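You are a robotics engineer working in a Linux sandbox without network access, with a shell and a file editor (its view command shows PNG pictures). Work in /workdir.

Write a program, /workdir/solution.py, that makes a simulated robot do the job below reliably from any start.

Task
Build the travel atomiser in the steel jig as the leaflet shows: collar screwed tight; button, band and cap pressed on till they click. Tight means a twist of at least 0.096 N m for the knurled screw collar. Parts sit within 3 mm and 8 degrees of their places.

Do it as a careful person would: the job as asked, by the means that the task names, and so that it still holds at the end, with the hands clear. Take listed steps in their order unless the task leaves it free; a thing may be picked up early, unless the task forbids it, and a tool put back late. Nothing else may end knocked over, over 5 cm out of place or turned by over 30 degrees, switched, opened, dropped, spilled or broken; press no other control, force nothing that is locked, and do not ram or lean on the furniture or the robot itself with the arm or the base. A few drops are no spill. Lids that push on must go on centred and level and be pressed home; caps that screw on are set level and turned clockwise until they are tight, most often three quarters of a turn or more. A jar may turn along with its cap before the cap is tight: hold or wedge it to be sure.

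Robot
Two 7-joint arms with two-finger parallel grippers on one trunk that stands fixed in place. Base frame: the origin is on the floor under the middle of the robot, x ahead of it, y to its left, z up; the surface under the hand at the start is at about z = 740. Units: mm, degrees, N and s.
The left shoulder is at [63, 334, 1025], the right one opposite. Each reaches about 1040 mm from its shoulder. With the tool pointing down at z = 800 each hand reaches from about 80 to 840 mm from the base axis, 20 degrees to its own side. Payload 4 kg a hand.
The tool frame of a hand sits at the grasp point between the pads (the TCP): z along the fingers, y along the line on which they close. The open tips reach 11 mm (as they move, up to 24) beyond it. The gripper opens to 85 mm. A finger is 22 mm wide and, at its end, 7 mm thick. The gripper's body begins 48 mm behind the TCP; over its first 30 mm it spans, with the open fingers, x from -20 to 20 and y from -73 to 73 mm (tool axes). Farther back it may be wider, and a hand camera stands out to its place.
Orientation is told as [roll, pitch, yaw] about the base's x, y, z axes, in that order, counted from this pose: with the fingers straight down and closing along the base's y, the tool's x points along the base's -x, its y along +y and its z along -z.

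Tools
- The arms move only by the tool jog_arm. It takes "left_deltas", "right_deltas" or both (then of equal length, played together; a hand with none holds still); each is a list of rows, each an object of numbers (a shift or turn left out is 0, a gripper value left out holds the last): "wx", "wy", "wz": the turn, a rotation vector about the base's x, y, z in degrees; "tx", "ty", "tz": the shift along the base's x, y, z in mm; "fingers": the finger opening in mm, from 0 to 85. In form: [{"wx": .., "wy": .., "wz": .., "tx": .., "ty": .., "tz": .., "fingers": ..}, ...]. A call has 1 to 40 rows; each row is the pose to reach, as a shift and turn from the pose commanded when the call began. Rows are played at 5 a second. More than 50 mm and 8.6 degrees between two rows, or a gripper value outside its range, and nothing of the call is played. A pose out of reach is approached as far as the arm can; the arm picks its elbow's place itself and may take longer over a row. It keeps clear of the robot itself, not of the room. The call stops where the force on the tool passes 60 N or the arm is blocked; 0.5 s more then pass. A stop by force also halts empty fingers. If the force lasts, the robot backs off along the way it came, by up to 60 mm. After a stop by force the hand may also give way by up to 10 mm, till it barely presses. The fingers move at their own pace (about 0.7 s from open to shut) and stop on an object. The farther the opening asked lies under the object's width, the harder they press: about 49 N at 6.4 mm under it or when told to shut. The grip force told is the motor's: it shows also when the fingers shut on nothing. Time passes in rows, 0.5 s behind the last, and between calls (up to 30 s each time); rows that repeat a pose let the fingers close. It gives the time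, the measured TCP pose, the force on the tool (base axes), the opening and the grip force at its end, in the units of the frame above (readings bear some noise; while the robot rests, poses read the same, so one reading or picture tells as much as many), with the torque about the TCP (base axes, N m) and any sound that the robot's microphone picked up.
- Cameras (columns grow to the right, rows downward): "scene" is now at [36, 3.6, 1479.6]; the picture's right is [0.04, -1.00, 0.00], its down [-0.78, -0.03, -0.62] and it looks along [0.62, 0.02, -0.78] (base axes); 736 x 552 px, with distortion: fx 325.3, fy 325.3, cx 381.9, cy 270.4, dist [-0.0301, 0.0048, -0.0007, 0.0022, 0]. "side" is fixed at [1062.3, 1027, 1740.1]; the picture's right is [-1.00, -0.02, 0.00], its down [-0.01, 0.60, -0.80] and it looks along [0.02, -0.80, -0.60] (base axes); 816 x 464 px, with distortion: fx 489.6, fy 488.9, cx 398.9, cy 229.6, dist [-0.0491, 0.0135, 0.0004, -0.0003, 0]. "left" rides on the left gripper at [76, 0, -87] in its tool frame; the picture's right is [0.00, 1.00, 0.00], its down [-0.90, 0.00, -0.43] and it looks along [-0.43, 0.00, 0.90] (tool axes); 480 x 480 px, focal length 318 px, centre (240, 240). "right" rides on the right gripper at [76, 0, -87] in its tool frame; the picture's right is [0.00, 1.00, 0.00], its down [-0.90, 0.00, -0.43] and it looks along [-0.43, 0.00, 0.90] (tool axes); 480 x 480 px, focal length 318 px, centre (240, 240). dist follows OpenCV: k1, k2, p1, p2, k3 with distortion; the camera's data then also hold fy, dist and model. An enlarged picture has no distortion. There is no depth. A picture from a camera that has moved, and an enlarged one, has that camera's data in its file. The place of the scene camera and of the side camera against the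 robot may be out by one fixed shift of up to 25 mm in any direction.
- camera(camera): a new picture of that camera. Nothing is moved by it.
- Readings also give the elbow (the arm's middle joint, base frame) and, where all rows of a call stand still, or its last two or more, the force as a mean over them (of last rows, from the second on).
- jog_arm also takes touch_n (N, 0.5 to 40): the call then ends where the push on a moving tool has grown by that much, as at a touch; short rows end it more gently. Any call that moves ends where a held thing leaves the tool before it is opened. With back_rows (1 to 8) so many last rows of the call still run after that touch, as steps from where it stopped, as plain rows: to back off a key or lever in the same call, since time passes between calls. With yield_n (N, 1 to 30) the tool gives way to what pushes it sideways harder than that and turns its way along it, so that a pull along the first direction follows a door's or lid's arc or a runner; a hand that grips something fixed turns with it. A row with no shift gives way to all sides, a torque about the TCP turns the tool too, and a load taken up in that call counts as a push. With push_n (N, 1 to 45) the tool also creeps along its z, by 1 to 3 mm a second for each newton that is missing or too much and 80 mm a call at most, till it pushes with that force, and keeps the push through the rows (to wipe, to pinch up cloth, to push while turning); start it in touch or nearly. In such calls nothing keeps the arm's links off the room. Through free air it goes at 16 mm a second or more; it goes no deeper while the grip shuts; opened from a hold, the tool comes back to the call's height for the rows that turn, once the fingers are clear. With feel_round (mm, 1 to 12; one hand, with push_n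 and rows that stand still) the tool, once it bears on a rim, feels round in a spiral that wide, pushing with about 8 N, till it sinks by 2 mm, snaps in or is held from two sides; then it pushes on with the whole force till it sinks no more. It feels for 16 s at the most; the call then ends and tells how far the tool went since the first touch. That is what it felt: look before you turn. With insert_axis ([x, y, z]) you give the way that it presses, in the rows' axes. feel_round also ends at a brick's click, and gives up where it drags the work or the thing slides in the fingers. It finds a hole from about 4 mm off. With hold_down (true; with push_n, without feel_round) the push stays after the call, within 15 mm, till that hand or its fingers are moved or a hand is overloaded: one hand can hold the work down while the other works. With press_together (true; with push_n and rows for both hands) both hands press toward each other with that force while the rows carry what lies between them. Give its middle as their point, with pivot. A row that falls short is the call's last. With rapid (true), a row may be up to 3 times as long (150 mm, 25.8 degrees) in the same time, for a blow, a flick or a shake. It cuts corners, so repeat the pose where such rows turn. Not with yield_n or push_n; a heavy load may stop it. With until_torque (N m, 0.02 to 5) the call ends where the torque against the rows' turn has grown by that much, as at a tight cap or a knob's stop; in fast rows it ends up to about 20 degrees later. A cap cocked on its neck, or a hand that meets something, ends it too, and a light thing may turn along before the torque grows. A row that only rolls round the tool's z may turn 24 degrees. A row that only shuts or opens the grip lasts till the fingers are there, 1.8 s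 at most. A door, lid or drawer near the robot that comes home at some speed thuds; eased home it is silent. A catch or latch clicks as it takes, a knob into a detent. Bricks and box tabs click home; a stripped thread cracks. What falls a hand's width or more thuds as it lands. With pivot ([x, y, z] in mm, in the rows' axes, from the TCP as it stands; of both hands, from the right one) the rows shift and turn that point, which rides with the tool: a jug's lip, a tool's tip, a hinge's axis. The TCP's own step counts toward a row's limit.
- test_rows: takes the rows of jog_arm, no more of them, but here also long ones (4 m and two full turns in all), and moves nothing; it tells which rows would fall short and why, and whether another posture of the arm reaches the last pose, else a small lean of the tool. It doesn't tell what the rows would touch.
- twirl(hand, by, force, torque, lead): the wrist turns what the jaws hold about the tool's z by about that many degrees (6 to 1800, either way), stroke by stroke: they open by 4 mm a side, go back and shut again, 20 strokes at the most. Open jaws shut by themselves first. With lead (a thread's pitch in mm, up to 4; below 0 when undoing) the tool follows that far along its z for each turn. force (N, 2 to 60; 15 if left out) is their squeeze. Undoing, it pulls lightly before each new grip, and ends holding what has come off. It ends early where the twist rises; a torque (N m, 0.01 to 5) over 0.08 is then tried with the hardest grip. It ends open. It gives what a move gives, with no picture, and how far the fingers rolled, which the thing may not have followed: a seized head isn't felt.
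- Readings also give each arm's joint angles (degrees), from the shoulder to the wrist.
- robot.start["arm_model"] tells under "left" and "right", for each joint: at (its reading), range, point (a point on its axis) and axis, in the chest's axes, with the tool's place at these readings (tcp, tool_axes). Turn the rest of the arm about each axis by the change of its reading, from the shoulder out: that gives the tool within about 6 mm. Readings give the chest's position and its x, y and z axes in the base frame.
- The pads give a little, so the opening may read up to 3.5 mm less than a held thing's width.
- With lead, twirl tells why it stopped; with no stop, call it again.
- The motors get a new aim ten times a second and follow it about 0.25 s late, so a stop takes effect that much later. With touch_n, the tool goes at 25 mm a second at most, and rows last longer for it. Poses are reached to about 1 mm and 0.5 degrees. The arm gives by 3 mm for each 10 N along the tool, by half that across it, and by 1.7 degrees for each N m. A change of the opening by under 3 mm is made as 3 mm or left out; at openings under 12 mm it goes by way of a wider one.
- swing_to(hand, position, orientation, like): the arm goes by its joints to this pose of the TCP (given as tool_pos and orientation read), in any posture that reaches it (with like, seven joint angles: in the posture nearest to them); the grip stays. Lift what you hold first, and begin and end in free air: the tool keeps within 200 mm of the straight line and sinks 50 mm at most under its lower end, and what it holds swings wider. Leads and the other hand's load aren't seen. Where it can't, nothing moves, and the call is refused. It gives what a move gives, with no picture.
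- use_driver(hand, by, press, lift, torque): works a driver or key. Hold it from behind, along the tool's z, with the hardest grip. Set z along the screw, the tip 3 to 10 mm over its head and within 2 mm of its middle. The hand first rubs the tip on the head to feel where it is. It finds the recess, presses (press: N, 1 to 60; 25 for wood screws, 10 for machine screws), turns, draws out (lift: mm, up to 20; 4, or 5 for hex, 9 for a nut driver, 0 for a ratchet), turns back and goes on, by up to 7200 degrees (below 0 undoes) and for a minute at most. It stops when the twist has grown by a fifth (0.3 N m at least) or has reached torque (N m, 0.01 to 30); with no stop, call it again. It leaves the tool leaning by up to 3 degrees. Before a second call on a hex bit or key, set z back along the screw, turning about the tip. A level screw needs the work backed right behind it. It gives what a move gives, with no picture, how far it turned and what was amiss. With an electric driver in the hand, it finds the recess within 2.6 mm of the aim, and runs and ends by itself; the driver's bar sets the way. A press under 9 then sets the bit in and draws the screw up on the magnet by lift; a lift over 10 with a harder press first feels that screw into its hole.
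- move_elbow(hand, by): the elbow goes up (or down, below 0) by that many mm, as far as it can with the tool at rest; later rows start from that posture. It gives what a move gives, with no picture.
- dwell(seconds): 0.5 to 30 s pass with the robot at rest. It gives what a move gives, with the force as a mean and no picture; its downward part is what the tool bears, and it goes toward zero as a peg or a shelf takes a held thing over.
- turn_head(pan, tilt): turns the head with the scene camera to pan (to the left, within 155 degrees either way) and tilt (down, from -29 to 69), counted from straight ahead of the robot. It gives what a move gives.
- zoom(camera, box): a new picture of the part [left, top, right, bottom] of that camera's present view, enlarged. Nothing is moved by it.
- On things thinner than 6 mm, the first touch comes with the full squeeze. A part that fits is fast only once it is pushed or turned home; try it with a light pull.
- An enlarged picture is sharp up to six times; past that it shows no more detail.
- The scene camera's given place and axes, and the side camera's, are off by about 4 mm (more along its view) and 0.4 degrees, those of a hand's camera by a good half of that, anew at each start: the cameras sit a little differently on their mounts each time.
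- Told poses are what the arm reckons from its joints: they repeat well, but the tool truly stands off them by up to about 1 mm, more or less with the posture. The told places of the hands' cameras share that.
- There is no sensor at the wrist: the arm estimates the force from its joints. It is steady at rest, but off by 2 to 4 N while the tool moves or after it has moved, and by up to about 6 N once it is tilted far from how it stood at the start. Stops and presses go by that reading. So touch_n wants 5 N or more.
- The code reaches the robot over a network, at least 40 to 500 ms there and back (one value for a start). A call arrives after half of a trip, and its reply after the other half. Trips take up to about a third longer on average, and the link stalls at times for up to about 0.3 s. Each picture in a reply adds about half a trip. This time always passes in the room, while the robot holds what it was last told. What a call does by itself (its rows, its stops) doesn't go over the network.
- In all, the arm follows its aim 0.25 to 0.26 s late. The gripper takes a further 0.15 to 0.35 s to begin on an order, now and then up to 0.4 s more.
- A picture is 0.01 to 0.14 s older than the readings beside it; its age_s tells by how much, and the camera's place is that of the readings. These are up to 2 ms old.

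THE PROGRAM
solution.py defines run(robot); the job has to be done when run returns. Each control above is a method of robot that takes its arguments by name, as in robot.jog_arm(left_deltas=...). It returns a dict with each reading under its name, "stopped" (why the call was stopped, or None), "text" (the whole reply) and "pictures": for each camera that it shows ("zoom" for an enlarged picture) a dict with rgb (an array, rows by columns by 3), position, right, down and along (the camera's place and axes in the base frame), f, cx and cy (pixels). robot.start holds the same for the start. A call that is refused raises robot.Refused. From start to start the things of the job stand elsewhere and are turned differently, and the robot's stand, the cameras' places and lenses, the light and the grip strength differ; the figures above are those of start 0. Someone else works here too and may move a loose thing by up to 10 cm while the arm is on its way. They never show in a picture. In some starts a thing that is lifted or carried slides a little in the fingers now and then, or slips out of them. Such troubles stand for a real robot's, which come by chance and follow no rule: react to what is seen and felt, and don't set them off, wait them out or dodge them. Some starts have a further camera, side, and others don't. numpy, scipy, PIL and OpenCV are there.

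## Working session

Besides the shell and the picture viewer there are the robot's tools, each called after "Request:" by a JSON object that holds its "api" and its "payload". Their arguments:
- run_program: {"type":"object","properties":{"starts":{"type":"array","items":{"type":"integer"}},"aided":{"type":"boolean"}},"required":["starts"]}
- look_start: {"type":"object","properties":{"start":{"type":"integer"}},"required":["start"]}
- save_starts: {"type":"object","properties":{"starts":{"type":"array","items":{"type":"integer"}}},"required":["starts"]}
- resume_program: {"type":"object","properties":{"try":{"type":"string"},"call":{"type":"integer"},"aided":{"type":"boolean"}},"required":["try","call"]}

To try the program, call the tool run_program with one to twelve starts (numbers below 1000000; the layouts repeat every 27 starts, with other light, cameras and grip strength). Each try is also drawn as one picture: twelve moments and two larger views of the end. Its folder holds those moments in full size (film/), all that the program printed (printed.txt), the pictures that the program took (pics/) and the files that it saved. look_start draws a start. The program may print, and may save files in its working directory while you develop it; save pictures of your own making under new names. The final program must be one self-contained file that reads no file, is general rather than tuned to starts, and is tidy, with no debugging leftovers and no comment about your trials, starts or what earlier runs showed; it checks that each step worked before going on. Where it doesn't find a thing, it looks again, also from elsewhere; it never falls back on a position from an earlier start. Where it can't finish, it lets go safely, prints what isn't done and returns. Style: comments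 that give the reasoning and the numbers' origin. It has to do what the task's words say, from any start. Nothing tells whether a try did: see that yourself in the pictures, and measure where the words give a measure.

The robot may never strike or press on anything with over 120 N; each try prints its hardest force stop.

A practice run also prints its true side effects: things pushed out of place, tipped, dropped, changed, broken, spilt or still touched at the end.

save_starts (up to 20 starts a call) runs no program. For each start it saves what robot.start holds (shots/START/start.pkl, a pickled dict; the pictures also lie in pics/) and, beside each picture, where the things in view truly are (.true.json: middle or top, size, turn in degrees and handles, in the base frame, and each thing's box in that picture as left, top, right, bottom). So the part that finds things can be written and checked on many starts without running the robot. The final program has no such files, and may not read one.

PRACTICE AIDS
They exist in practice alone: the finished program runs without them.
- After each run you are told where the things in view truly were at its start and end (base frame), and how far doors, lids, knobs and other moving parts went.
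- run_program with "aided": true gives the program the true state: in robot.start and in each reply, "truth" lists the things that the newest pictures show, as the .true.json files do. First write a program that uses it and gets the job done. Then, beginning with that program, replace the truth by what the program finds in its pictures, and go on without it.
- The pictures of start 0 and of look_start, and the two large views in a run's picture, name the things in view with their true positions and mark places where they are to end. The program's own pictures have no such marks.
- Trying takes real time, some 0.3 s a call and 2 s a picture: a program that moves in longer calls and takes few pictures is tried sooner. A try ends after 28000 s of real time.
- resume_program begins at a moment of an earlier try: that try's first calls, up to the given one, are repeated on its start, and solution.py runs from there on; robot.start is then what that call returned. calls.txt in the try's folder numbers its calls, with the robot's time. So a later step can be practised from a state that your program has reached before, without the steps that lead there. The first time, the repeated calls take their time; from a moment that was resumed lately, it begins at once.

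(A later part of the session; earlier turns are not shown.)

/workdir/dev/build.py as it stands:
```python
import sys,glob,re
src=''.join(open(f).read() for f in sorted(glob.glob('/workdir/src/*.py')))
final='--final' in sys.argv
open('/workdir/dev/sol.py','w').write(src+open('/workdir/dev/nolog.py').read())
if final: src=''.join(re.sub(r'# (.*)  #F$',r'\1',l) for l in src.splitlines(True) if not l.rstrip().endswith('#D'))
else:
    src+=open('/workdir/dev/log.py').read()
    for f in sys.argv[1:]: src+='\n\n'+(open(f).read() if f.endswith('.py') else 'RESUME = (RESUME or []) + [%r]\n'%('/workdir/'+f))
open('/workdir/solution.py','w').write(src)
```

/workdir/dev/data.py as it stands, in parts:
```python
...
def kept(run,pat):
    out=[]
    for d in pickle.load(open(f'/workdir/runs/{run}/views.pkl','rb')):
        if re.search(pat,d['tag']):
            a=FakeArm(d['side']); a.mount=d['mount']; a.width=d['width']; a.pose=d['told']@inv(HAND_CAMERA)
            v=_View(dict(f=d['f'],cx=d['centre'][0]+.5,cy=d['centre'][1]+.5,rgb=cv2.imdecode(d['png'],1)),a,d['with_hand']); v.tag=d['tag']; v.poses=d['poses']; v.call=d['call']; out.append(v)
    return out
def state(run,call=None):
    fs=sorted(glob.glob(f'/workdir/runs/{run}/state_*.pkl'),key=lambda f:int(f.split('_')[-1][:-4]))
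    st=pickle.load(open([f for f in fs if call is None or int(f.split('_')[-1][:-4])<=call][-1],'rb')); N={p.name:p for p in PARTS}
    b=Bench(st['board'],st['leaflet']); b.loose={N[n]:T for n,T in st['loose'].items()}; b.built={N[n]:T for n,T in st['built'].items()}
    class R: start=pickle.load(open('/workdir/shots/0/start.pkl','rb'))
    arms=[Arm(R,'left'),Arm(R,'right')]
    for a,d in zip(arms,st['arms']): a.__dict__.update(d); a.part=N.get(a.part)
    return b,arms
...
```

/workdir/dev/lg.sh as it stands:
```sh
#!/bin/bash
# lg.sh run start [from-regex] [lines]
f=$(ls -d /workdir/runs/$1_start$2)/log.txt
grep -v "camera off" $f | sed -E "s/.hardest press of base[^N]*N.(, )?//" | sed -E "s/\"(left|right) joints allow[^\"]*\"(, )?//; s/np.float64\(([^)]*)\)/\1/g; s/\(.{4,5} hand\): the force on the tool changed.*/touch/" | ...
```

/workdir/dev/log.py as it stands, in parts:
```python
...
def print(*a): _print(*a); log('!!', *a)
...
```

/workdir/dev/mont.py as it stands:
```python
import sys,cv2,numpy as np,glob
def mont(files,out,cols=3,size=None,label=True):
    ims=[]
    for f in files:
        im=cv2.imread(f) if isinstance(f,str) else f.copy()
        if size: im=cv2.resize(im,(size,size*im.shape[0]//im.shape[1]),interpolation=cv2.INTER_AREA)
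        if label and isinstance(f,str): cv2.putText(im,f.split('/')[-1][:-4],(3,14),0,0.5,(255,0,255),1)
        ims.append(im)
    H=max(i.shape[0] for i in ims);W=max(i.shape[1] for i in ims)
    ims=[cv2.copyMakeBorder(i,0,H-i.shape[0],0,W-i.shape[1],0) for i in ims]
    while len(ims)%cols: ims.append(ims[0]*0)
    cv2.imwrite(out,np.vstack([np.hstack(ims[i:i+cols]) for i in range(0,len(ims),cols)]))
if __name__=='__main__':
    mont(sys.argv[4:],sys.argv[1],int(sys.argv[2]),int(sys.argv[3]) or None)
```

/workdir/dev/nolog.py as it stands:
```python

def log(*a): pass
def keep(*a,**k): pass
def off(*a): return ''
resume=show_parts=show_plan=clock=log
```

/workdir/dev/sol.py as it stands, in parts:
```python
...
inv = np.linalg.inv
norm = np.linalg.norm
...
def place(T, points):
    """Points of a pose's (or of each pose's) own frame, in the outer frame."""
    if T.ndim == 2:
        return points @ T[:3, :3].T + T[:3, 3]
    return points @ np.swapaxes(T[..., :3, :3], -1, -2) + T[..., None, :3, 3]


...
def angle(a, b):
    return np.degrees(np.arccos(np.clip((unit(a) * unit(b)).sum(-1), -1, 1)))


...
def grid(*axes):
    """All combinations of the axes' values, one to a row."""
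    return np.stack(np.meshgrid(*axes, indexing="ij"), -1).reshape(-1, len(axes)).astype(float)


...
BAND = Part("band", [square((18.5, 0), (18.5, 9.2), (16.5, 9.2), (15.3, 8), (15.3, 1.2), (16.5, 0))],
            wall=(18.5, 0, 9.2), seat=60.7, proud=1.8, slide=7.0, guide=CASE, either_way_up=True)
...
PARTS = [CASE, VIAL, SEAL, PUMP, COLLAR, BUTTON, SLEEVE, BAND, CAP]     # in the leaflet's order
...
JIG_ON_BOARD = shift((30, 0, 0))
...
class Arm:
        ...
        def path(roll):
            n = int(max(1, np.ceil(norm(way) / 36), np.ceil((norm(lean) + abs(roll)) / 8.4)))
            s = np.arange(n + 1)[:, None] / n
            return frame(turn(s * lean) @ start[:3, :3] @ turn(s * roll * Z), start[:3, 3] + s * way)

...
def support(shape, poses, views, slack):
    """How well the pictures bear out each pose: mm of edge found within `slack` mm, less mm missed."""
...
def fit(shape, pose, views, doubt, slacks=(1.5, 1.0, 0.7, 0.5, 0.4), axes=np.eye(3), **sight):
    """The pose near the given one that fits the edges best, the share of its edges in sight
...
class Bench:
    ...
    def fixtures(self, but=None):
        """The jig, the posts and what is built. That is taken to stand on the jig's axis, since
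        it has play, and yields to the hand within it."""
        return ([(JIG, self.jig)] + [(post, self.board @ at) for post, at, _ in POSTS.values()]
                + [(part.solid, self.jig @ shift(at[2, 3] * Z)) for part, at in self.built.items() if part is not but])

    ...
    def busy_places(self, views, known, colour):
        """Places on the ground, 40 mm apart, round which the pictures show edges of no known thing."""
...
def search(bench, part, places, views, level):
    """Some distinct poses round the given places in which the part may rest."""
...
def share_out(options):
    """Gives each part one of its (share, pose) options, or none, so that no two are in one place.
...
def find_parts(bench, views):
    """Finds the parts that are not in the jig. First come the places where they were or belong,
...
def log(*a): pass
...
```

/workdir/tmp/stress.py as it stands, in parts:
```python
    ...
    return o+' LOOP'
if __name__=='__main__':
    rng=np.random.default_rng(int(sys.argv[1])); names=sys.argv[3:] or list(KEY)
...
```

```bash
cd /workdir && cat tmp/fp.py; ls runs/041_start5 | head -80; dev/lg.sh 041 5 . 12 900; cat runs/041_start5/printed.txt | head -30
```

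```text
import sys,time; sys.path.insert(0,'/workdir/dev')
from data import *
run=sys.argv[1]
V=kept(run,'survey'); c0=V[0].call
V=[v for v in V if v.call<70]
print([(v.tag,v.call) for v in V])
b,arms=state(run,80)
old=b.loose; b.loose={}
t=time.process_time(); o=find_parts(b,V); print(time.process_time()-t)
for p in PARTS: print(p.name, norm(place(old[p],p.solid.middle)-place(b.loose[p],p.solid.middle)).round(2) if p in b.loose else None,[(round(s,2),place(T,p.solid.middle).round()) for s,T in sorted(o[p],key=lambda x:-x[0])[:3]])
calls.txt
film
film.png
k001_survey.jpg
k002_survey.jpg
k003_survey.jpg
k004_survey.jpg
k005_survey.jpg
k006_survey.jpg
k007_survey.jpg
k008_survey.jpg
k009_examine_case.jpg
k010_examine_case.jpg
k011_hover_case.jpg
k012_stack.jpg
k013_held_case.jpg
k014_examine_case.jpg
k015_examine_case.jpg
k016_examine_vial.jpg
k017_examine_vial.jpg
k018_hover_vial.jpg
k019_stack.jpg
k020_held_vial.jpg
k021_examine_vial.jpg
k022_examine_vial.jpg
k023_examine_neck_seal.jpg
k024_examine_neck_seal.jpg
k025_hover_neck_seal.jpg
k026_stack.jpg
k027_held_neck_seal.jpg
k028_examine_neck_seal.jpg
k029_examine_neck_seal.jpg
k030_stack.jpg
k031_examine_neck_seal.jpg
k032_examine_neck_seal.jpg
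k033_examine_pump.jpg
k034_examine_pump.jpg
k035_hover_pump.jpg
k036_stack.jpg
k037_held_pump.jpg
k038_examine_pump.jpg
k039_examine_pump.jpg
k040_examine_collar.jpg
k041_examine_collar.jpg
k042_hover_collar.jpg
k043_stack.jpg
k044_held_collar.jpg
k045_examine_collar.jpg
k046_examine_collar.jpg
k047_stack.jpg
k048_examine_collar.jpg
k049_examine_collar.jpg
k050_examine_button.jpg
k051_examine_button.jpg
k052_hover_button.jpg
k053_stack.jpg
k054_held_button.jpg
k055_examine_button.jpg
k056_examine_button.jpg
k057_stack.jpg
k058_examine_button.jpg
k059_examine_button.jpg
k060_examine_sleeve.jpg
k061_examine_sleeve.jpg
k062_hover_sleeve.jpg
k063_survey.jpg
k064_survey.jpg
k065_survey.jpg
k066_survey.jpg
k067_survey.jpg
k068_survey.jpg
k069_examine_sleeve.jpg
k070_examine_sleeve.jpg
k071_hover_sleeve.jpg
k072_stack.jpg
k073_held_sleeve.jpg
k074_examine_sleeve.jpg
k075_examine_sleeve.jpg
k076_examine_band.jpg
k077_examine_band.jpg
bearings 1435.3579060302416 566.5042968403388 2 [654.4 -9.8 751.2] 6.839498318893754e-05
 elbow sunk 22
board [654.8 -9.7 751.6] -0.07092307524449573 [array([-0.4, -0.2, 1.5]), array([-0.5, -1.1, -0.8])]
parts button [541. 222. 746.] t8 ERR [-0.4 0.9 -0.8] tilt 0 | neck seal [ 715. -110. 763.] t6 ERR [-0. 0.4 -1.4] tilt 0 | case [585. -81. 782.] t0 ERR [-0.3 0.1 -0.9] tilt 0 | pump [610. 161. 795.] t1 ERR [ 0.4 0.6 -0.2] tilt 0 | cap [530. 152. 765.] t104 ERR [-0.5 0.7 -1.4] tilt 105 | collar [680. -92. 760.] t0 ERR [-0.1 0.4 -0.8] tilt 0 | band [636. -11. 766.] t86 ERR [ 94.5 257.9 22.4] tilt 0 | vial [602. 203. 791.] t0 ERR [-0. 0.6 -1. ] tilt 0 | sleeve [ 519. -169. 761.] t23 ERR [-0.5 -0.3 -1. ] tilt 22 MISSING []
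== case 0 call 39 t 67 real 225 cpu 37
 examine 0.91 of [91. 47.] moved [ 0.5 -0.1 0.4] tilt 0.1 ERR [ 0.2 0.1 -0.5] tilt 0
 plan jig case 0.1 left w 30 pitch 8 [ 3.2 0. 47.3]
 elbow sunk 20
 hover 0.92 397 [ 0.1 0.1 -0.2]
 grip short -0.1 w 29.2 [-0.4 -1.2 0.3]
 jig 0.96 647 [ 0.2 -0.3 -0.3] -0.0
 held 0.93 379 [-1.4 -0.1 4. ] [ 0.2 -3.3 0.2] w 29.2 ERR [-0.8 -0.1 -1.4] tilt 3
At the sleeve: the sleeve is no longer where it was.
At the band: there is no way to take hold of the band.
At the band: there is no way to take hold of the band.
At the band: there is no way to take hold of the band.
At the band: there is no way to take hold of the band.
At the band: there is no way to take hold of the band.
At the band: there is no way to take hold of the band.
Stopped: the band could not be fitted.
Not done: band, cap.
```

```bash
cd /workdir && cat tmp/t9.py; dev/lg.sh 041 19 . 400 200 | grep -n "no route\|!!\|==" | head -70
```

```text
import sys; sys.path.insert(0,"/workdir/dev")
from data import *
b,arms=state('041_start19',356)
pl=plan_into_jig(b,arms,SLEEVE); arm=pl.arm
tool=pl.start@pl.grasp; arm.aim=arm.pose=shift(lift_for(SLEEVE)*way_out(tool))@tool
arm.joints=np.array([11.7,65.1,-4.3,44.2,-9.9,97.,-27.8]); arm.part=SLEEVE; arm.part_pose=inv(pl.grasp); arm.width=35.8; b.forget(SLEEVE)
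goal=lookout(b,arm,shift((10+headroom(b,SLEEVE))*Z)@pl.goal@pl.grasp)
print(arm.aim,goal,arm.posture(goal)[2:])
balls, things = loaded_hand(arm), b.things(but=arm.part)
ends=np.array([arm.aim,goal]); print(gaps(b,arm,ends,balls,things))
limit = max(REACH - 8, *norm(arm.posture(ends)[0], axis=1))
for height in b.board[2, 3] + np.array([0, 130, 170, 210, 250, 300]):
    up, over = (shift(max(height - T[2, 3], 0) * Z) @ T for T in ends)
    rising = line(arm.aim, up, 150) + [up] if up[2, 3] > arm.aim[2, 3] else []
    sinking = [over] + line(over, goal, 150) if over[2, 3] > goal[2, 3] else []
    path = arm.within_reach(rising + arm.across(up, over) + sinking, limit)
    P=np.array(path); print(height); print(' gap',gaps(b,arm,P,balls,things).round().astype(int)); print(' bend',arm.posture(P)[2].round().astype(int))
6:== case 0 call 44 t 69 real 241 cpu 42
15:== case 0 call 71 t 142 real 306 cpu 44
17:== vial 0 call 81 t 155 real 317 cpu 45
26:== vial 0 call 108 t 209 real 386 cpu 55
28:== neck seal 0 call 117 t 220 real 396 cpu 56
38:== neck seal 0 call 145 t 261 real 444 cpu 60
40:== pump 0 call 155 t 274 real 455 cpu 60
51:== pump 0 call 182 t 316 real 500 cpu 63
53:== collar 0 call 190 t 326 real 509 cpu 64
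65:== collar 0 call 217 t 371 real 568 cpu 69
86:== collar 0 call 280 t 524 real 846 cpu 71
88:== button 0 call 290 t 538 real 861 cpu 72
100:== button 0 call 320 t 600 real 944 cpu 77
116:== button 0 call 347 t 642 real 998 cpu 78
118:== sleeve 0 call 356 t 654 real 1011 cpu 78
123: no route right [ 11.7 65.1 -4.3 44.2 -9.9 97. -27.8] (96.85072583377382, 33.21599413449756) (47.19397711004222, -126.70181874144741)
125:!! At the sleeve: the right arm cannot rise.
126:== sleeve 1 call 375 t 693 real 1055 cpu 83
135: no route right [ 7.8 66.6 -16.3 42.9 -0.7 97.2 -31.9] (97.1046841364422, 33.1961073012177) (46.99273587629731, -127.21042492060778)
137:!! At the sleeve: the right arm cannot rise.
138:== sleeve 2 call 433 t 783 real 1159 cpu 93
147: no route right [ 7.7 66.9 -17.5 42.2 0.5 97.7 -32.7] (97.63515381696074, 32.892240650471) (46.97716047260505, -127.24183520986071)
149:!! At the sleeve: the right arm cannot rise.
150:== sleeve 3 call 489 t 872 real 1263 cpu 103
160: no route right [ 10.6 65.8 -7.9 42.9 -6.9 97.6 -29. ] (97.43416490923943, 32.84050107685248) (47.004543671759784, -127.11575836445832)
162:!! At the sleeve: the right arm cannot rise.
163:== sleeve 4 call 547 t 962 real 1365 cpu 114
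172: no route right [ 9.1 67.4 -13.5 40.3 -2.6 99.4 -30.9] (99.0388577736099, 32.69787611219592) (47.03947091486314, -127.09806888535577)
174:!! At the sleeve: the right arm cannot rise.
175:== sleeve 5 call 606 t 1056 real 1467 cpu 124
189:== sleeve 5 call 674 t 1169 real 1597 cpu 138
191:== band 0 call 684 t 1184 real 1610 cpu 139
200:== band 0 call 710 t 1226 real 1659 cpu 143
222:== band 0 call 738 t 1266 real 1704 cpu 145
224:== cap 0 call 747 t 1278 real 1714 cpu 146
235:== cap 0 call 774 t 1330 real 1770 cpu 150
254:== cap 0 call 799 t 1363 real 1805 cpu 151
256:!! The atomiser is built.
```

```bash
cd /workdir && python dev/mont.py tmp/m.png 4 480 runs/041_start5/k00[1-8]_survey.jpg
```

```text
(no output)
```

View /workdir/tmp/m.png

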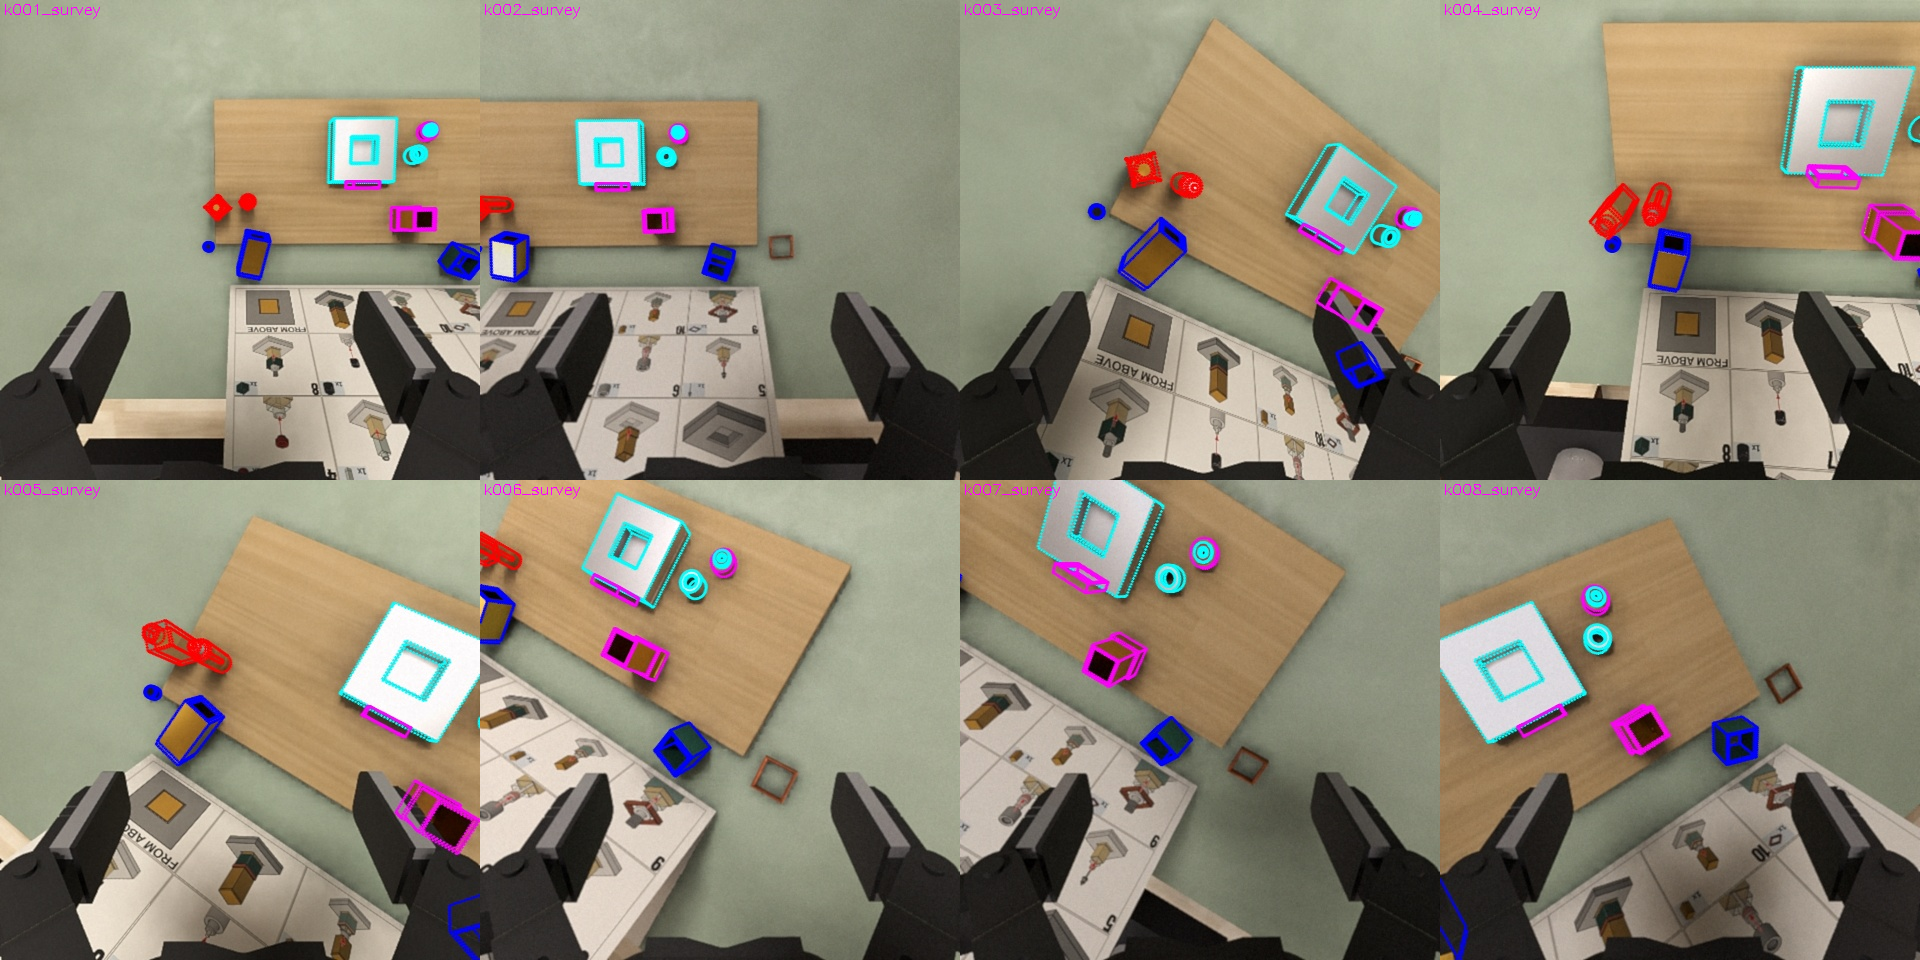

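```bash
cd /workdir && export OMP_NUM_THREADS=1 OPENBLAS_NUM_THREADS=1 && python dev/build.py && cat > tmp/t10.py <<'E'
import sys,time; sys.path.insert(0,'/workdir/dev')
from data import *
run='041_start5'
V=[v for v in kept(run,'survey') if v.call<70]
b,arms=state(run,60)
print(b.board[:3,3])
known=b.fixtures()
pl=b.busy_places(V,known,None); print(pl[:,:2].astype(int).tolist())
true=np.array([541,-269,0.])
for T in search(b,BAND,[pl[norm(pl-true,axis=1).argmin()]],V,True):
    s=fit(BAND.solid,T,V,[3,3,3,6,6,6],others=b.fixtures()); print(place(T,BAND.solid.middle),s.share,s.in_sight,support(BAND.sketch,T[None],V,3.0),support(BAND.sketch,T[None],V,1.2))
print()
places=[*pl,*place(b.jig, grid([-40, 0, 40], [-40, 0, 40], [0]))]
for T in search(b,BAND,places,V,True):
    s=fit(BAND.solid,T,V,[3,3,3,6,6,6],others=b.fixtures()); print(place(T,BAND.solid.middle),s.share,s.in_sight,support(BAND.sketch,T[None],V,3.0),support(BAND.sketch,T[None],V,1.2))
E
python tmp/t10.py
```

```text
[654.81  -9.65 751.64]
[[380, -260], [420, -260], [460, -260], [500, -300], [500, -260], [500, -220], [500, -180], [500, -140], [500, -100], [500, 100], [500, 140], [500, 180], [540, -300], [540, -260], [540, -220], [540, -180], [540, -140], [540, -100], [540, -60], [540, -20], [540, 100], [540, 140], [540, 180], [540, 220], [580, -300], [580, -260], [580, -220], [580, -140], [580, -100], [580, -60], [580, 100], [580, 140], [580, 180], [580, 220], [620, -100], [620, -60], [620, -20], [620, 20], [620, 140], [620, 180], [620, 220], [660, -140], [660, -100], [660, -60], [700, -140], [700, -100], [700, -60]]
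[ 541.03 -268.55  745.59] 0.6299652230690139 1701.0996320024458 [771.24] [519.47]
[ 540.87 -268.52  744.7 ] 0.6346602887786569 1694.051725563886 [773.38] [518.86]

[684.15 -11.09 769.11] 0.507389718901864 2592.1125892672617 [1205.44] [591.07]
[683.76  -9.73 772.33] 0.49338511554748804 2807.7409672605586 [1226.58] [518.76]
[ 541.   -268.5   745.45] 0.6336746330113556 1706.8581317645826 [773.02] [516.29]
[ 541.03 -268.56  744.57] 0.6339869361222883 1699.1307171663557 [770.94] [515.94]
[635.6  -11.04 769.02] 0.7230449672997893 1312.852650651884 [418.62] [354.65]
[635.41 -11.18 768.52] 0.7280504361185384 1317.2438262314497 [416.71] [344.02]
[583.38 -80.38 760.61] 0.49963614512674964 2680.1919765444486 [596.32] [233.11]
[583.16 -79.45 760.78] 0.49133638279594266 2697.997740209499 [588.] [212.29]
```

```bash
cd /workdir && ls -lt dev tmp/*.py | head -50; grep -l "find_parts" dev/*.py tmp/*.py
```

```text
-rw-r--r-- 1 agent agent   842 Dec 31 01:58 tmp/t10.py
-rw-r--r-- 1 agent agent  1188 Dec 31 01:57 tmp/t9.py
-rw-r--r-- 1 agent agent   947 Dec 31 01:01 tmp/t8.py
-rw-r--r-- 1 agent agent   906 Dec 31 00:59 tmp/t7.py
-rw-r--r-- 1 agent agent   530 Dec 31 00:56 tmp/fp.py
-rw-r--r-- 1 agent agent   876 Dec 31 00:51 tmp/mem.py
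-rw-r--r-- 1 agent agent   765 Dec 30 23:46 tmp/t6.py
-rw-r--r-- 1 agent agent   825 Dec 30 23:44 tmp/t5.py
-rw-r--r-- 1 agent agent  1173 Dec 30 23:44 tmp/e.py
-rw-r--r-- 1 agent agent  1806 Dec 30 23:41 tmp/exp1.py
-rw-r--r-- 1 agent agent   612 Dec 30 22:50 tmp/ik2.py
-rw-r--r-- 1 agent agent  1328 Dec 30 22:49 tmp/ik.py
-rw-r--r-- 1 agent agent    13 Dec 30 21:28 tmp/lim.py
-rw-r--r-- 1 agent agent  1172 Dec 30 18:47 tmp/e1.py
-rw-r--r-- 1 agent agent   561 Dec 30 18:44 tmp/a.py
-rw-r--r-- 1 agent agent   994 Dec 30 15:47 tmp/t4.py
-rw-r--r-- 1 agent agent   545 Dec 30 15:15 tmp/t3.py
-rw-r--r-- 1 agent agent  1211 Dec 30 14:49 tmp/t2.py
-rw-r--r-- 1 agent agent  2231 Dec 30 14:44 tmp/t1.py
-rw-r--r-- 1 agent agent 16301 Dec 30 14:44 tmp/e4.py
-rw-r--r-- 1 agent agent  2283 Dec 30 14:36 tmp/stress.py
-rw-r--r-- 1 agent agent  2910 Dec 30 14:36 tmp/e3.py
-rw-r--r-- 1 agent agent  7975 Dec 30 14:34 tmp/e2.py
-rw-r--r-- 1 agent agent   623 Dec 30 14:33 tmp/p2.py
-rw-r--r-- 1 agent agent  1098 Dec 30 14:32 tmp/c1.py
-rw-r--r-- 1 agent agent   750 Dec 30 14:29 tmp/p1.py
-rw-r--r-- 1 agent agent   951 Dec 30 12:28 tmp/d.py
-rw-r--r-- 1 agent agent   777 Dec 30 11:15 tmp/c.py
-rw-r--r-- 1 agent agent  1046 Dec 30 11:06 tmp/b.py

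dev:
total 308
-rw-r--r-- 1 agent agent 112885 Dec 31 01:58 sol.py
-rw-r--r-- 1 agent agent 110280 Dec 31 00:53 sol_old.py
-rw-r--r-- 1 agent agent   4685 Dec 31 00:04 log.py
-rwxr-xr-x 1 agent agent    489 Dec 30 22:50 sm.sh
-rwxr-xr-x 1 agent agent    440 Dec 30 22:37 lg.sh
-rw-r--r-- 1 agent agent    651 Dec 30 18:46 shares.py
-rw-r--r-- 1 agent agent    547 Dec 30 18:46 build.py
-rw-r--r-- 1 agent agent    527 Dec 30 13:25 ed.py
-rw-r--r-- 1 agent agent   3347 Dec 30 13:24 data.py
-rw-r--r-- 1 agent agent    103 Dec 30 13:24 nolog.py
-rw-r--r-- 1 agent agent   1508 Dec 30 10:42 x2.py
-rw-r--r-- 1 agent agent   1436 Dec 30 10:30 x1.py
-rw-r--r-- 1 agent agent   3459 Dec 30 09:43 xlib.py
-rw-r--r-- 1 agent agent   1983 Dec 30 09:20 fitpads.py
-rw-r--r-- 1 agent agent    719 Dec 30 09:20 handrect.py
-rw-r--r-- 1 agent agent   2635 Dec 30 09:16 fitparts.py
-rw-r--r-- 1 agent agent    457 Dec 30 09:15 mount8.pkl
-rw-r--r-- 1 agent agent   1423 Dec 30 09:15 fitjig.py
dev/sol.py
dev/sol_old.py
tmp/c.py
tmp/fp.py
tmp/mem.py
tmp/t1.py
tmp/t2.py
tmp/t3.py
tmp/t4.py
```

```bash
cd /workdir && cat tmp/t4.py tmp/t3.py tmp/c.py; ls runs/*/views.pkl | tr '\n' ' '; grep -h "^parts" runs/041_start19/log.txt | head -2 | cut -c1-600
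```

```text
import sys; sys.path.insert(0,"/workdir/dev")
from data import *
def up(b): b.board[2,3]+=0.8; return b
run='025_start18'
vs=kept(run,'survey')[:8]; b,arms=state(run,0+int(sorted(int(f.split('_')[-1][:-4]) for f in glob.glob(f'/workdir/runs/{run}/state_*'))[0])); up(b); old=dict(b.loose); b.loose={}; b.built={}; t=time.time(); o=find_parts(b,vs)
for p in (CASE,CAP):
    f=fit(p.solid,old[p],vs,[3,3,3,6,6,6],others=b.fixtures())
    print(p.name,'old',round(f.share,2),f.in_sight,place(f.pose,p.solid.middle).round(),angle(f.pose[:3,2],Z).round(),'unrest',b.unrest(p,f.pose[None]))
    for s,q in sorted(o[p],key=lambda x:-x[0])[:6]: print('   ',round(s,2),place(q,p.solid.middle).round(),angle(q[:3,2],Z).round(),b.unrest(p,q[None]))
print([bool(v.shows(place(old[CASE],CASE.solid.middle))) for v in vs])
ims=[overlay(v,[(CASE.solid,old[CASE])],box=(place(old[CASE],CASE.solid.middle),60)) for v in vs if v.shows(place(old[CASE],CASE.solid.middle))]
cv2.imwrite('tmp/a.png',np.hstack(ims))
import sys; sys.path.insert(0,"/workdir/dev")
from data import *
def up(b): b.board[2,3]+=0.8; return b
for run in sys.argv[1:]:
    vs=kept(run,'survey')[:8]; b,arms=state(run,0+int(sorted(int(f.split('_')[-1][:-4]) for f in glob.glob(f'/workdir/runs/{run}/state_*'))[0])); up(b); old=dict(b.loose); b.loose={}; b.built={}; t=time.time(); o=find_parts(b,vs)
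    print(run,{p.name:round(float(norm(place(T,p.solid.middle)-place(old[p],p.solid.middle))),1) for p,T in b.loose.items() if p in old},len(b.loose),'%.0fs'%(time.time()-t),flush=True)
import sys; sys.path.insert(0,'/workdir/dev')
from data import *
for s in map(int,sys.argv[1:]):
    b,over,sur,truth,D,arms=bench_of(s); views=over+sur
    t=time.time(); opt=find_parts(b,views); o='%2d %2.0fs '%(s,time.time()-t); ch=share_out(opt)
    for k,part in KEY.items():
        if part not in b.loose: o+=k+' MISSING | '; continue
        e,tilt=err(part,b.loose[part],truth[k]); dt=abs(tilt-truth[k]['tilt'])
        if part.either_way_up: dt=min(dt,abs(180-tilt-truth[k]['tilt']))
        rest=[sh for sh,P in opt[part] if err(part,P,truth[k])[0]>8]
        o+='%s %.2f/%.2f%s | '%(k,ch[part][0],max(rest+[0]),' !%.0f,%.0f'%(e,dt) if e>3.5 or dt>6 else '')
    print(o,flush=True); pickle.dump({p.name:T for p,T in b.loose.items()},open(f'tmp/loose{s}.pkl','wb'))
runs/024_start0/views.pkl runs/024_start3/views.pkl runs/025_start1/views.pkl runs/025_start11/views.pkl runs/025_start12/views.pkl runs/025_start18/views.pkl runs/025_start2/views.pkl runs/025_start7/views.pkl runs/026_start1/views.pkl runs/026_start12/views.pkl runs/026_start18/views.pkl runs/026_start2/views.pkl runs/026_start3/views.pkl runs/026_start7/views.pkl runs/027_start12/views.pkl runs/028_start12/views.pkl runs/029_start12/views.pkl runs/030_start12/views.pkl runs/031_start12/views.pkl runs/032_start12/views.pkl runs/033_start12/views.pkl runs/034_start12/views.pkl runs/035_start0/views.pkl runs/035_start1/views.pkl runs/035_start11/views.pkl runs/035_start2/views.pkl runs/035_start3/views.pkl runs/035_start8/views.pkl runs/036_start11/views.pkl runs/037_start11/views.pkl runs/038_start11/views.pkl runs/039_start12/views.pkl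 runs/040_start10/views.pkl runs/040_start17/views.pkl runs/040_start18/views.pkl runs/040_start7/views.pkl runs/041_start13/views.pkl runs/041_start14/views.pkl runs/041_start15/views.pkl runs/041_start16/views.pkl runs/041_start19/views.pkl runs/041_start20/views.pkl runs/041_start4/views.pkl runs/041_start5/views.pkl runs/041_start6/views.pkl runs/041_start9/views.pkl parts neck seal [ 766. -161.  763.] t6 ERR [ 1.1 -0.6 -1.4] tilt 0 | cap [627. -26. 767.] t91 ERR [ 0.4 -0.6 -2. ] tilt 90 | band [ 690. -324.  744.] t2 ERR [ 0.7 -2.1  0.4] tilt 0 | pump [661. 111. 795.] t2 ERR [0.7 1.3 0.5] tilt 0 | case [ 621. -218.  782.] t0 ERR [ 0.7 -1.2 -0.6] tilt 0 | sleeve [ 568. -138.  755.] t0 ERR [ 0.3 -1.6 -0.7] tilt 0 | collar [609. 182. 749.] t2 ERR [ 0.1 -0.2  0. ] tilt 0 | vial [ 707. -236.  791.] t1 ERR [ 1.3 -1.2 -0.5] tilt 0 | button [761. 145. 759.] t4 ERR [ 0.6  0.3 -0.1] tilt 0 MISSING []
parts cap [628. -26. 768.] t90 ERR [ 0.7 -0.9 -0.9] tilt 90 | band [ 690. -323.  745.] t5 ERR [ 0.9 -1.3  1.4] tilt 0 | sleeve [ 569. -138.  755.] t2 ERR [ 0.3 -0.6 -0.9] tilt 0 MISSING []
```

```bash
cd /workdir && cat > dev/surveys.py <<'E'
import sys,time; sys.path.insert(0,'/workdir/dev')
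from data import *
import itertools
N={p.name:p for p in PARTS}
def cases(run):
    V=kept(run,'survey'); groups=[]; last=-9
    for v in V:
        n=int(v.tag[1:4])
        if n!=last+1: groups.append([])
        groups[-1].append(v); last=n
    lines=[l for l in open(f'/workdir/runs/{run}/log.txt') if l.startswith('parts')]
    calls=sorted(int(f.split('_')[-1][:-4]) for f in glob.glob(f'/workdir/runs/{run}/state_*.pkl'))
    for g,l in zip(groups,lines):
        tr={}
        for m in re.finditer(r'(?:parts |\| )([a-z ]+) \[([^\]]*)\] t\d+ ERR \[([^\]]*)\] tilt (\S+)',l):
            tr[N[m[1]]]=(np.array(m[2].split(),float)-np.array(m[3].split(),float),float(m[4]))
        c=max([c for c in calls if c<=g[-1].call] or [calls[0]])
        b,arms=state(run,c); b.loose={}
        b.board=g[0].poses[0]@inv(JIG_ON_BOARD)
        for p in list(b.built):
            if p in tr: b.built.pop(p)
        yield g,b,tr
if __name__=='__main__':
  for run in sys.argv[1:]:
    for k,(views,b,tr) in enumerate(itertools.islice(cases(run),3)):
        t=time.process_time(); opt=find_parts(b,views); o='%s/%d %2.0fs '%(run,k,time.process_time()-t); ch=share_out(opt)
        for part,(c,tilt) in sorted(tr.items(),key=lambda kv:PARTS.index(kv[0])):
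            k=part.name.split()[-1][:3]
            if part not in b.loose: o+=k+' MISSING | '; continue
            T=b.loose[part]; e=norm(place(T,part.solid.middle)-c); ti=angle(T[:3,2],Z); dt=abs(ti-tilt)
            if part.either_way_up: dt=min(dt,abs(180-ti-tilt))
            rest=[sh for sh,P in opt[part] if norm(place(P,part.solid.middle)-c)>8 and not any(q is not part and norm(place(P,part.solid.middle)-cq)<25 for q,(cq,_) in tr.items())]
            o+='%s %.0f/%.0f%s|'%(k,100*ch[part][0],100*max(rest+[0]),' !%.0f,%.0f'%(e,dt) if e>4.5 or dt>9 else '')
        print(o,flush=True)
E
export OMP_NUM_THREADS=1 OPENBLAS_NUM_THREADS=1
A="041_start5 041_start4 041_start6 041_start9 041_start13 041_start14 041_start15 041_start16 041_start19 041_start20"; B="040_start7 040_start10 040_start17 040_start18 035_start0 035_start1 035_start2 035_start3 035_start8 035_start11 026_start12"
(python dev/surveys.py $A > tmp/sA0.txt 2>&1 &  python dev/surveys.py $B > tmp/sB0.txt 2>&1; wait); cat tmp/sA0.txt tmp/sB0.txt
```

```text
Still running in the background as job /tmp/bash_jobs.1000/f6bd21fae537 (pid 16183).
```

```bash
cd /workdir && dev/lg.sh 041 9 "== neck seal" 45 190 | grep -v "press \["; cat tmp/sA0.txt tmp/sB0.txt
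```

```text
== neck seal 0 call 119 t 213 real 391 cpu 53
 examine 0.99 of [99. 76.] moved [-0.1 -1.3 -0.4] tilt 1.1 ERR [ 0.2 -0.3 -0.2] tilt 0
 plan jig neck seal 2.2 left w 16 pitch 12 [ 8.3 0. 29.4]
 hover 0.99 104 [-0. -0.2 0. ]
 grip short -0.4 w 10.8 [-1.3 0.6 3.2]
!! At the neck seal: the fingers closed to 11 mm, which is not the neck seal's width.
== neck seal 1 call 136 t 244 real 427 cpu 59
survey: board 0.8163459932075073 [ 0.6 0.8 -0. ]
parts sleeve [598. -88. 769.] t0 ERR [0.5 0.6 0.9] tilt 0 | cap [708. 190. 769.] t90 ERR [ 0.4 1.1 -0.4] tilt 90 | neck seal [767. -10. 765.] t10 ERR [0.6 0.2 0.6] tilt 0 | collar [622. 347
 examine 0.98 of [98. 74.] moved [-0.9 -1. -0.6] tilt 0.6 ERR [-0.3 -0.8 0.1] tilt 0
 plan jig neck seal 2.7 right w 16 pitch 16 [ 9.9 0. 28.8]
 hover 0.98 105 [ 0.3 1.1 -0. ]
 > 183 jog_arm ['stopped in row 3 (right hand): the held thing left the tool; the commanded pose is now the measured one']
 grip short -0.4 w 11.5 [-2. 1.2 3.8]
 jig 0.68 1000 [-0. 0.3 0. ] 0.0
 case 0.93 316 [ 0. -0.3 0. ] -0.3
 vial 0.70 241 [ 2.5 -0.5 0. ] -1.9
 held 0.96 88 [ 1.1 -0. 1.1] [0.4 3.2 0.8] w 11.5 ERR [-0.2 0.8 2.1] tilt 4
!! At the neck seal: the neck seal has shifted too far in the fingers.
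== neck seal 2 call 189 t 334 real 520 cpu 74
 held 0.98 93 [-0.2 0.1 0.3] [-0.5 -0.1 0.7] w 11.5 ERR [0.2 1.4 1.8] tilt 1
 set down short 3.2 [-2.6 1.8 4.9]
survey: board 0.7932372051225005 [ 0.4 -0.6 0. ]
parts button [752. 279. 760.] t3 ERR [ 1. -0.7 0.6] tilt 0 | collar [622. 345. 748.] t3 ERR [ 0.3 -0.5 -0.8] tilt 0 | neck seal [765. -10. 765.] t3 ERR [0.5 0.6 1. ] tilt 0 | sleeve [598. 
 examine 0.99 of [99. 77.] moved [-0.2 -1.2 -1.1] tilt 0.9 ERR [ 0.3 -0.6 -0.1] tilt 0
 plan jig neck seal 2.1 right w 16 pitch 22 [12.1 0. 27.6]
 hover 0.98 106 [ 0.5 1.3 -0. ]
 grip short -0.5 w 12.0 [-1.3 1.1 1.6]
 jig 0.72 982 [-0.1 0.2 -0.2] 0.1
 case 0.93 318 [ 0. -0.2 0. ] -0.2
 vial 0.79 271 [ 1. -0. 0.] -2.3
 held 0.99 90 [1.2 0.6 0.3] [-0.4 -1.8 0.2] w 12.0 ERR [0.8 1.1 2.1] tilt 1
 in short 2.3 (0, 0, 0) [-1. -0.3 2.2] w 11.5 TRUE [737.0, 90.0] [839.0, 849.0] tilt 2 yaw 66.0
== neck seal 2 call 261 t 447 real 651 cpu 85
 examine 1.00 of [100.] moved [ 0.9 -0. 0.3] tilt 0.2 ERR [-0.2 1.4 0.3] tilt 0 IN [ 0.9 -0. 0.3] -0.1
== pump 0 call 270 t 458 real 662 cpu 86
 examine 0.83 of [83. 56.] moved [-1.4 0.3 -0.3] tilt 1.9 ERR [-0.9 -0.8 -0.1] tilt 0
 plan jig pump 0.6 left w 12 pitch 12 [ 4.9 0. 86.7]
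 elbow sunk 24
 hover 0.97 128 [ 2.4 0.9 -0. ]
 grip short -1.0 w 12.0 [-1.3 -0.6 1.2]
 jig 0.74 1028 [-0.5 -0.7 -0.2] -0.4
 case 0.92 353 [ 0.2 -0.6 0. ] 0.1
 vial 0.95 178 [ 1. -0.4 0. ] -1.2
 neck seal 1.00 99 [ 1.1 -0.3 0. ] 0.0
041_start5/0 31s cas 77/40|via 71/30|sea 87/0|pum 76/0|col 73/60|but 88/35|sle 69/38|ban 73/73 !275,86|cap 75/38|
041_start5/1 12s sle 70/55|ban 73/73 !299,4|cap 78/47|
041_start5/2  9s ban 76/57|cap 80/59|
041_start4/0 61s cas 75/43|via 63/36|sea 87/0|pum 76/0|col 74/62|but 90/0|sle 69/35|ban 72/72 !299,85|cap 81/0|
041_start4/1 19s ban 63/62|cap 71/50|
041_start6/0 30s cas 78/0|via 68/28|sea 88/0|pum 85/0|col 79/0|but 84/57|sle 77/0|ban 66/52 !2,14|cap 88/31|
041_start6/1 34s cas 78/43|via 65/46|sea 91/0|pum 90/0|col 83/40|but 85/60|sle 77/37|ban 88/57|cap 87/36|
041_start6/2 16s col 89/70|but 89/57|sle 72/53|ban 80/80 !227,27|cap 72/56 !1,20|
041_start9/0 31s cas 86/38|via 70/31|sea 90/0|pum 85/0|col 87/49|but 87/0|sle 81/0|ban 74/58 !3,10|cap 86/33|
041_start9/1 17s sea 86/0 !1,10|pum 82/0|col 73/43|but 66/0|sle 79/60|ban 85/78|cap 85/54|
041_start9/2 17s sea 91/0|pum 87/0|col 83/47|but 85/0|sle 82/60|ban 79/79 !246,21|cap 78/61|
041_start13/0 32s cas 79/45|via 69/41|sea 92/0|pum 78/0|col 82/40|but 83/39|sle 78/0|ban 80/51|cap 92/0|
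041_start13/1  9s ban 72/67|cap 86/63|
041_start13/2  9s ban 75/75 !95,1|cap 83/69|
041_start14/0 75s cas 73/41|via 63/34|sea 88/0|pum 82/0|col 82/0|but 82/44|sle 75/31|ban 74/51|cap 85/39|
041_start14/1  6s cap 70/64 !1,29|
041_start15/0 52s cas 81/43|via 67/32|sea 90/0|pum 90/0|col 83/42|but 90/45|sle 77/48|ban 75/55|cap 85/42|
041_start15/1 25s sle 70/57|ban 79/72|cap 69/48|
041_start16/0 33s cas 75/44|via 68/35|sea 92/0|pum 72/0|col 74/49|but 77/45|sle 74/0|ban 73/73 !238,65|cap 86/0|
041_start16/1 10s ban 77/62|cap 75/42|
041_start19/0 38s cas 76/43|via 70/33|sea 89/0|pum 79/0|col 73/37|but 66/55|sle 75/0|ban 80/50|cap 86/30|
041_start19/1 13s sle 74/44|ban 72/71|cap 76/51|
041_start19/2 12s sle 72/52|ban 78/65|cap 83/53|
040_start7/0 62s cas 87/52|via 78/52|sea 94/0|pum 85/0|col 90/68|but 81/0|sle 87/0|ban 75/69|cap 92/54|
040_start7/1 14s sea 92/0|pum 88/0|col 85/40|but 84/42|sle 85/57|ban 78/78 !293,10|cap 93/50|
040_start7/2 13s sea 87/0|pum 90/0|col 83/43|but 85/54|sle 87/67|ban 81/81 !293,8|cap 88/62|
040_start10/0 30s cas 76/0|via 75/41|sea 88/0|pum 77/0|col 77/64|but 70/0|sle 81/38|ban 83/70|cap 91/36|
040_start10/1  7s ban 84/66|cap 88/63|
040_start17/0 34s cas 69/0|via 70/29|sea 71/0|pum 82/0|col 73/47|but 70/60|sle 66/31|ban 66/59|cap 72/31|
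040_start17/1 12s but 67/0|sle 74/52|ban 73/73 !246,10|cap 83/50|
040_start17/2 11s sle 76/57|ban 74/74 !245,13|cap 74/53 !2,14|
040_start18/0 33s cas 78/44|via 69/29|sea 95/0|pum 85/0|col 81/47|but 71/0|sle 73/38|ban 78/50|cap 84/34|
040_start18/1  9s ban 83/59|cap 77/59|
040_start18/2  5s cap 74/74 !14,24|
035_start0/0 31s cas 71/45|via 67/28|sea 92/0|pum 82/0|col 78/74|but 76/48|sle 78/38|ban 67/67|cap 80/41|
035_start0/1 14s sea 89/0|pum 91/0|col 86/38|but 83/41|sle 78/56|ban 70/67|cap 89/50|
035_start0/2 13s sea 73/0 !3,37|pum 91/0|col 85/45|but 88/48|sle 75/58|ban 74/69|cap 83/47|
035_start1/0 68s cas 77/44|via 64/30|sea 92/0|pum 73/0|col 67/38|but 78/0|sle 81/39|ban 81/51|cap 82/44|
035_start2/0 37s cas 82/46|via 74/31|sea 92/0|pum 88/0|col 84/41|but 89/0|sle 80/42|ban 80/70|cap 91/42|
035_start2/1 21s col 82/56|but 87/50|sle 76/60|ban 80/76|cap 94/49|
035_start2/2  5s cap 90/67|
035_start3/0 33s cas 71/38|via 66/28|sea 83/0|pum 81/0|col 79/35|but 64/0|sle 73/37|ban 73/68|cap 84/35|
035_start8/0 104s cas 67/32|via 59/28|sea 86/0|pum 70/0|col 78/40|but 71/47|sle 66/35|ban 74/48|cap 68/30|
035_start8/1 18s pum 71/0|col 75/51|but 70/50|sle 68/42|ban 75/54|cap 78/50|
035_start11/0 36s cas 86/0|via 69/33|sea 92/0|pum 84/0|col 88/51|but 78/0|sle 72/42|ban 73/60|cap 85/33|
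```

```bash
cd /workdir && for d in runs/04[01]_start* runs/035*; do echo -n "$(basename $d): "; grep -A4 "plan jig neck seal" $d/log.txt | grep -o "pitch.*\|grip short.* w [0-9.]*\|left the tool" | tr -s ' ' | tr '\n' ';' ; echo; done | cut -c1-250; cat tmp/sA0.txt tmp/sB0.txt | grep -c "!"; cat /tmp/bash_jobs.1000/f6bd21fae537/rc
```

```text
040_start10: pitch 4 [ 1.6 0. 30.6];grip short -0.2 w 11.6;
040_start13: 
040_start15: 
040_start17: pitch 8 [ 3.3 0. 30.4];grip short -1.1 w 11.6;
040_start18: pitch 0 [ 0. 0. 30.6];grip short -0.9 w 12.0;
040_start20: 
040_start24: 
040_start4: 
040_start5: 
040_start6: 
040_start7: pitch 8 [ 3.3 0. 31.4];grip short -0.3 w 9.8;pitch 8 [ 3.3 0. 31.4];grip short 0.6 w 10.1;pitch 8 [ 3.3 0. 30.4];grip short 0.3 w 12.1;pitch 4 [ 1.6 0. 29.6];grip short -0.3 w 11.7;
040_start9: 
041_start13: pitch 4 [ 1.6 0. 30.1];grip short -0.5 w 12.0;
041_start14: pitch 8 [ 6.8 0. 29.4];grip short 0.9 w 11.7;
041_start15: pitch 12 [ 8.3 0. 29.4];grip short -0.4 w 12.3;
041_start16: pitch 8 [ 6.8 0. 29.4];grip short -0.8 w 11.9;
041_start19: pitch 8 [ 3.3 0. 29.9];grip short -0.1 w 12.5;
041_start20: pitch 4 [ 1.6 0. 30.1];grip short -0.4 w 12.1;
041_start4: pitch 8 [ 6.8 0. 29.9];grip short -0.5 w 11.5;
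041_start5: pitch 4 [ 1.6 0. 30.1];grip short -0.4 w 11.1;
041_start6: pitch 8 [ 3.3 0. 30.4];grip short -0.6 w 12.0;
041_start9: pitch 12 [ 8.3 0. 29.4];grip short -0.4 w 10.8;pitch 16 [ 9.9 0. 28.8];left the tool;grip short -0.4 w 11.5;pitch 22 [12.1 0. 27.6];grip short -0.5 w 12.0;
035_start0: pitch 12 [ 4.9 0. 31.1];grip short -0.1 w 4.8;pitch 8 [ 3.3 0. 31.4];grip short -0.6 w 4.8;pitch 12 [ 4.9 0. 31.1];grip short 0.0 w 8.9;pitch 12 [-4.5 0. 30. ];grip short -0.1 w 9.1;pitch 12 [ 4.5 0. 30. ];grip short 0.0 w 8.4;
035_start1: pitch 4 [ 5.1 0. 30.3];grip short 0.4 w 9.2;
035_start11: pitch 16 [-0.2 0. 32.7];grip short -0.1 w 3.2;pitch 16 [-0.2 0. 32.7];grip short -0.1 w 8.4;
035_start2: pitch 4 [ 1.6 0. 30.6];grip short -0.5 w 8.4;
035_start3: pitch 0 [ 0. 0. 30.6];grip short -0.3 w 9.2;
035_start8: pitch 0 [ 0. 0. 30.6];grip short -0.1 w 9.2;
18cat: /tmp/bash_jobs.1000/f6bd21fae537/rc: No such file or directory
```

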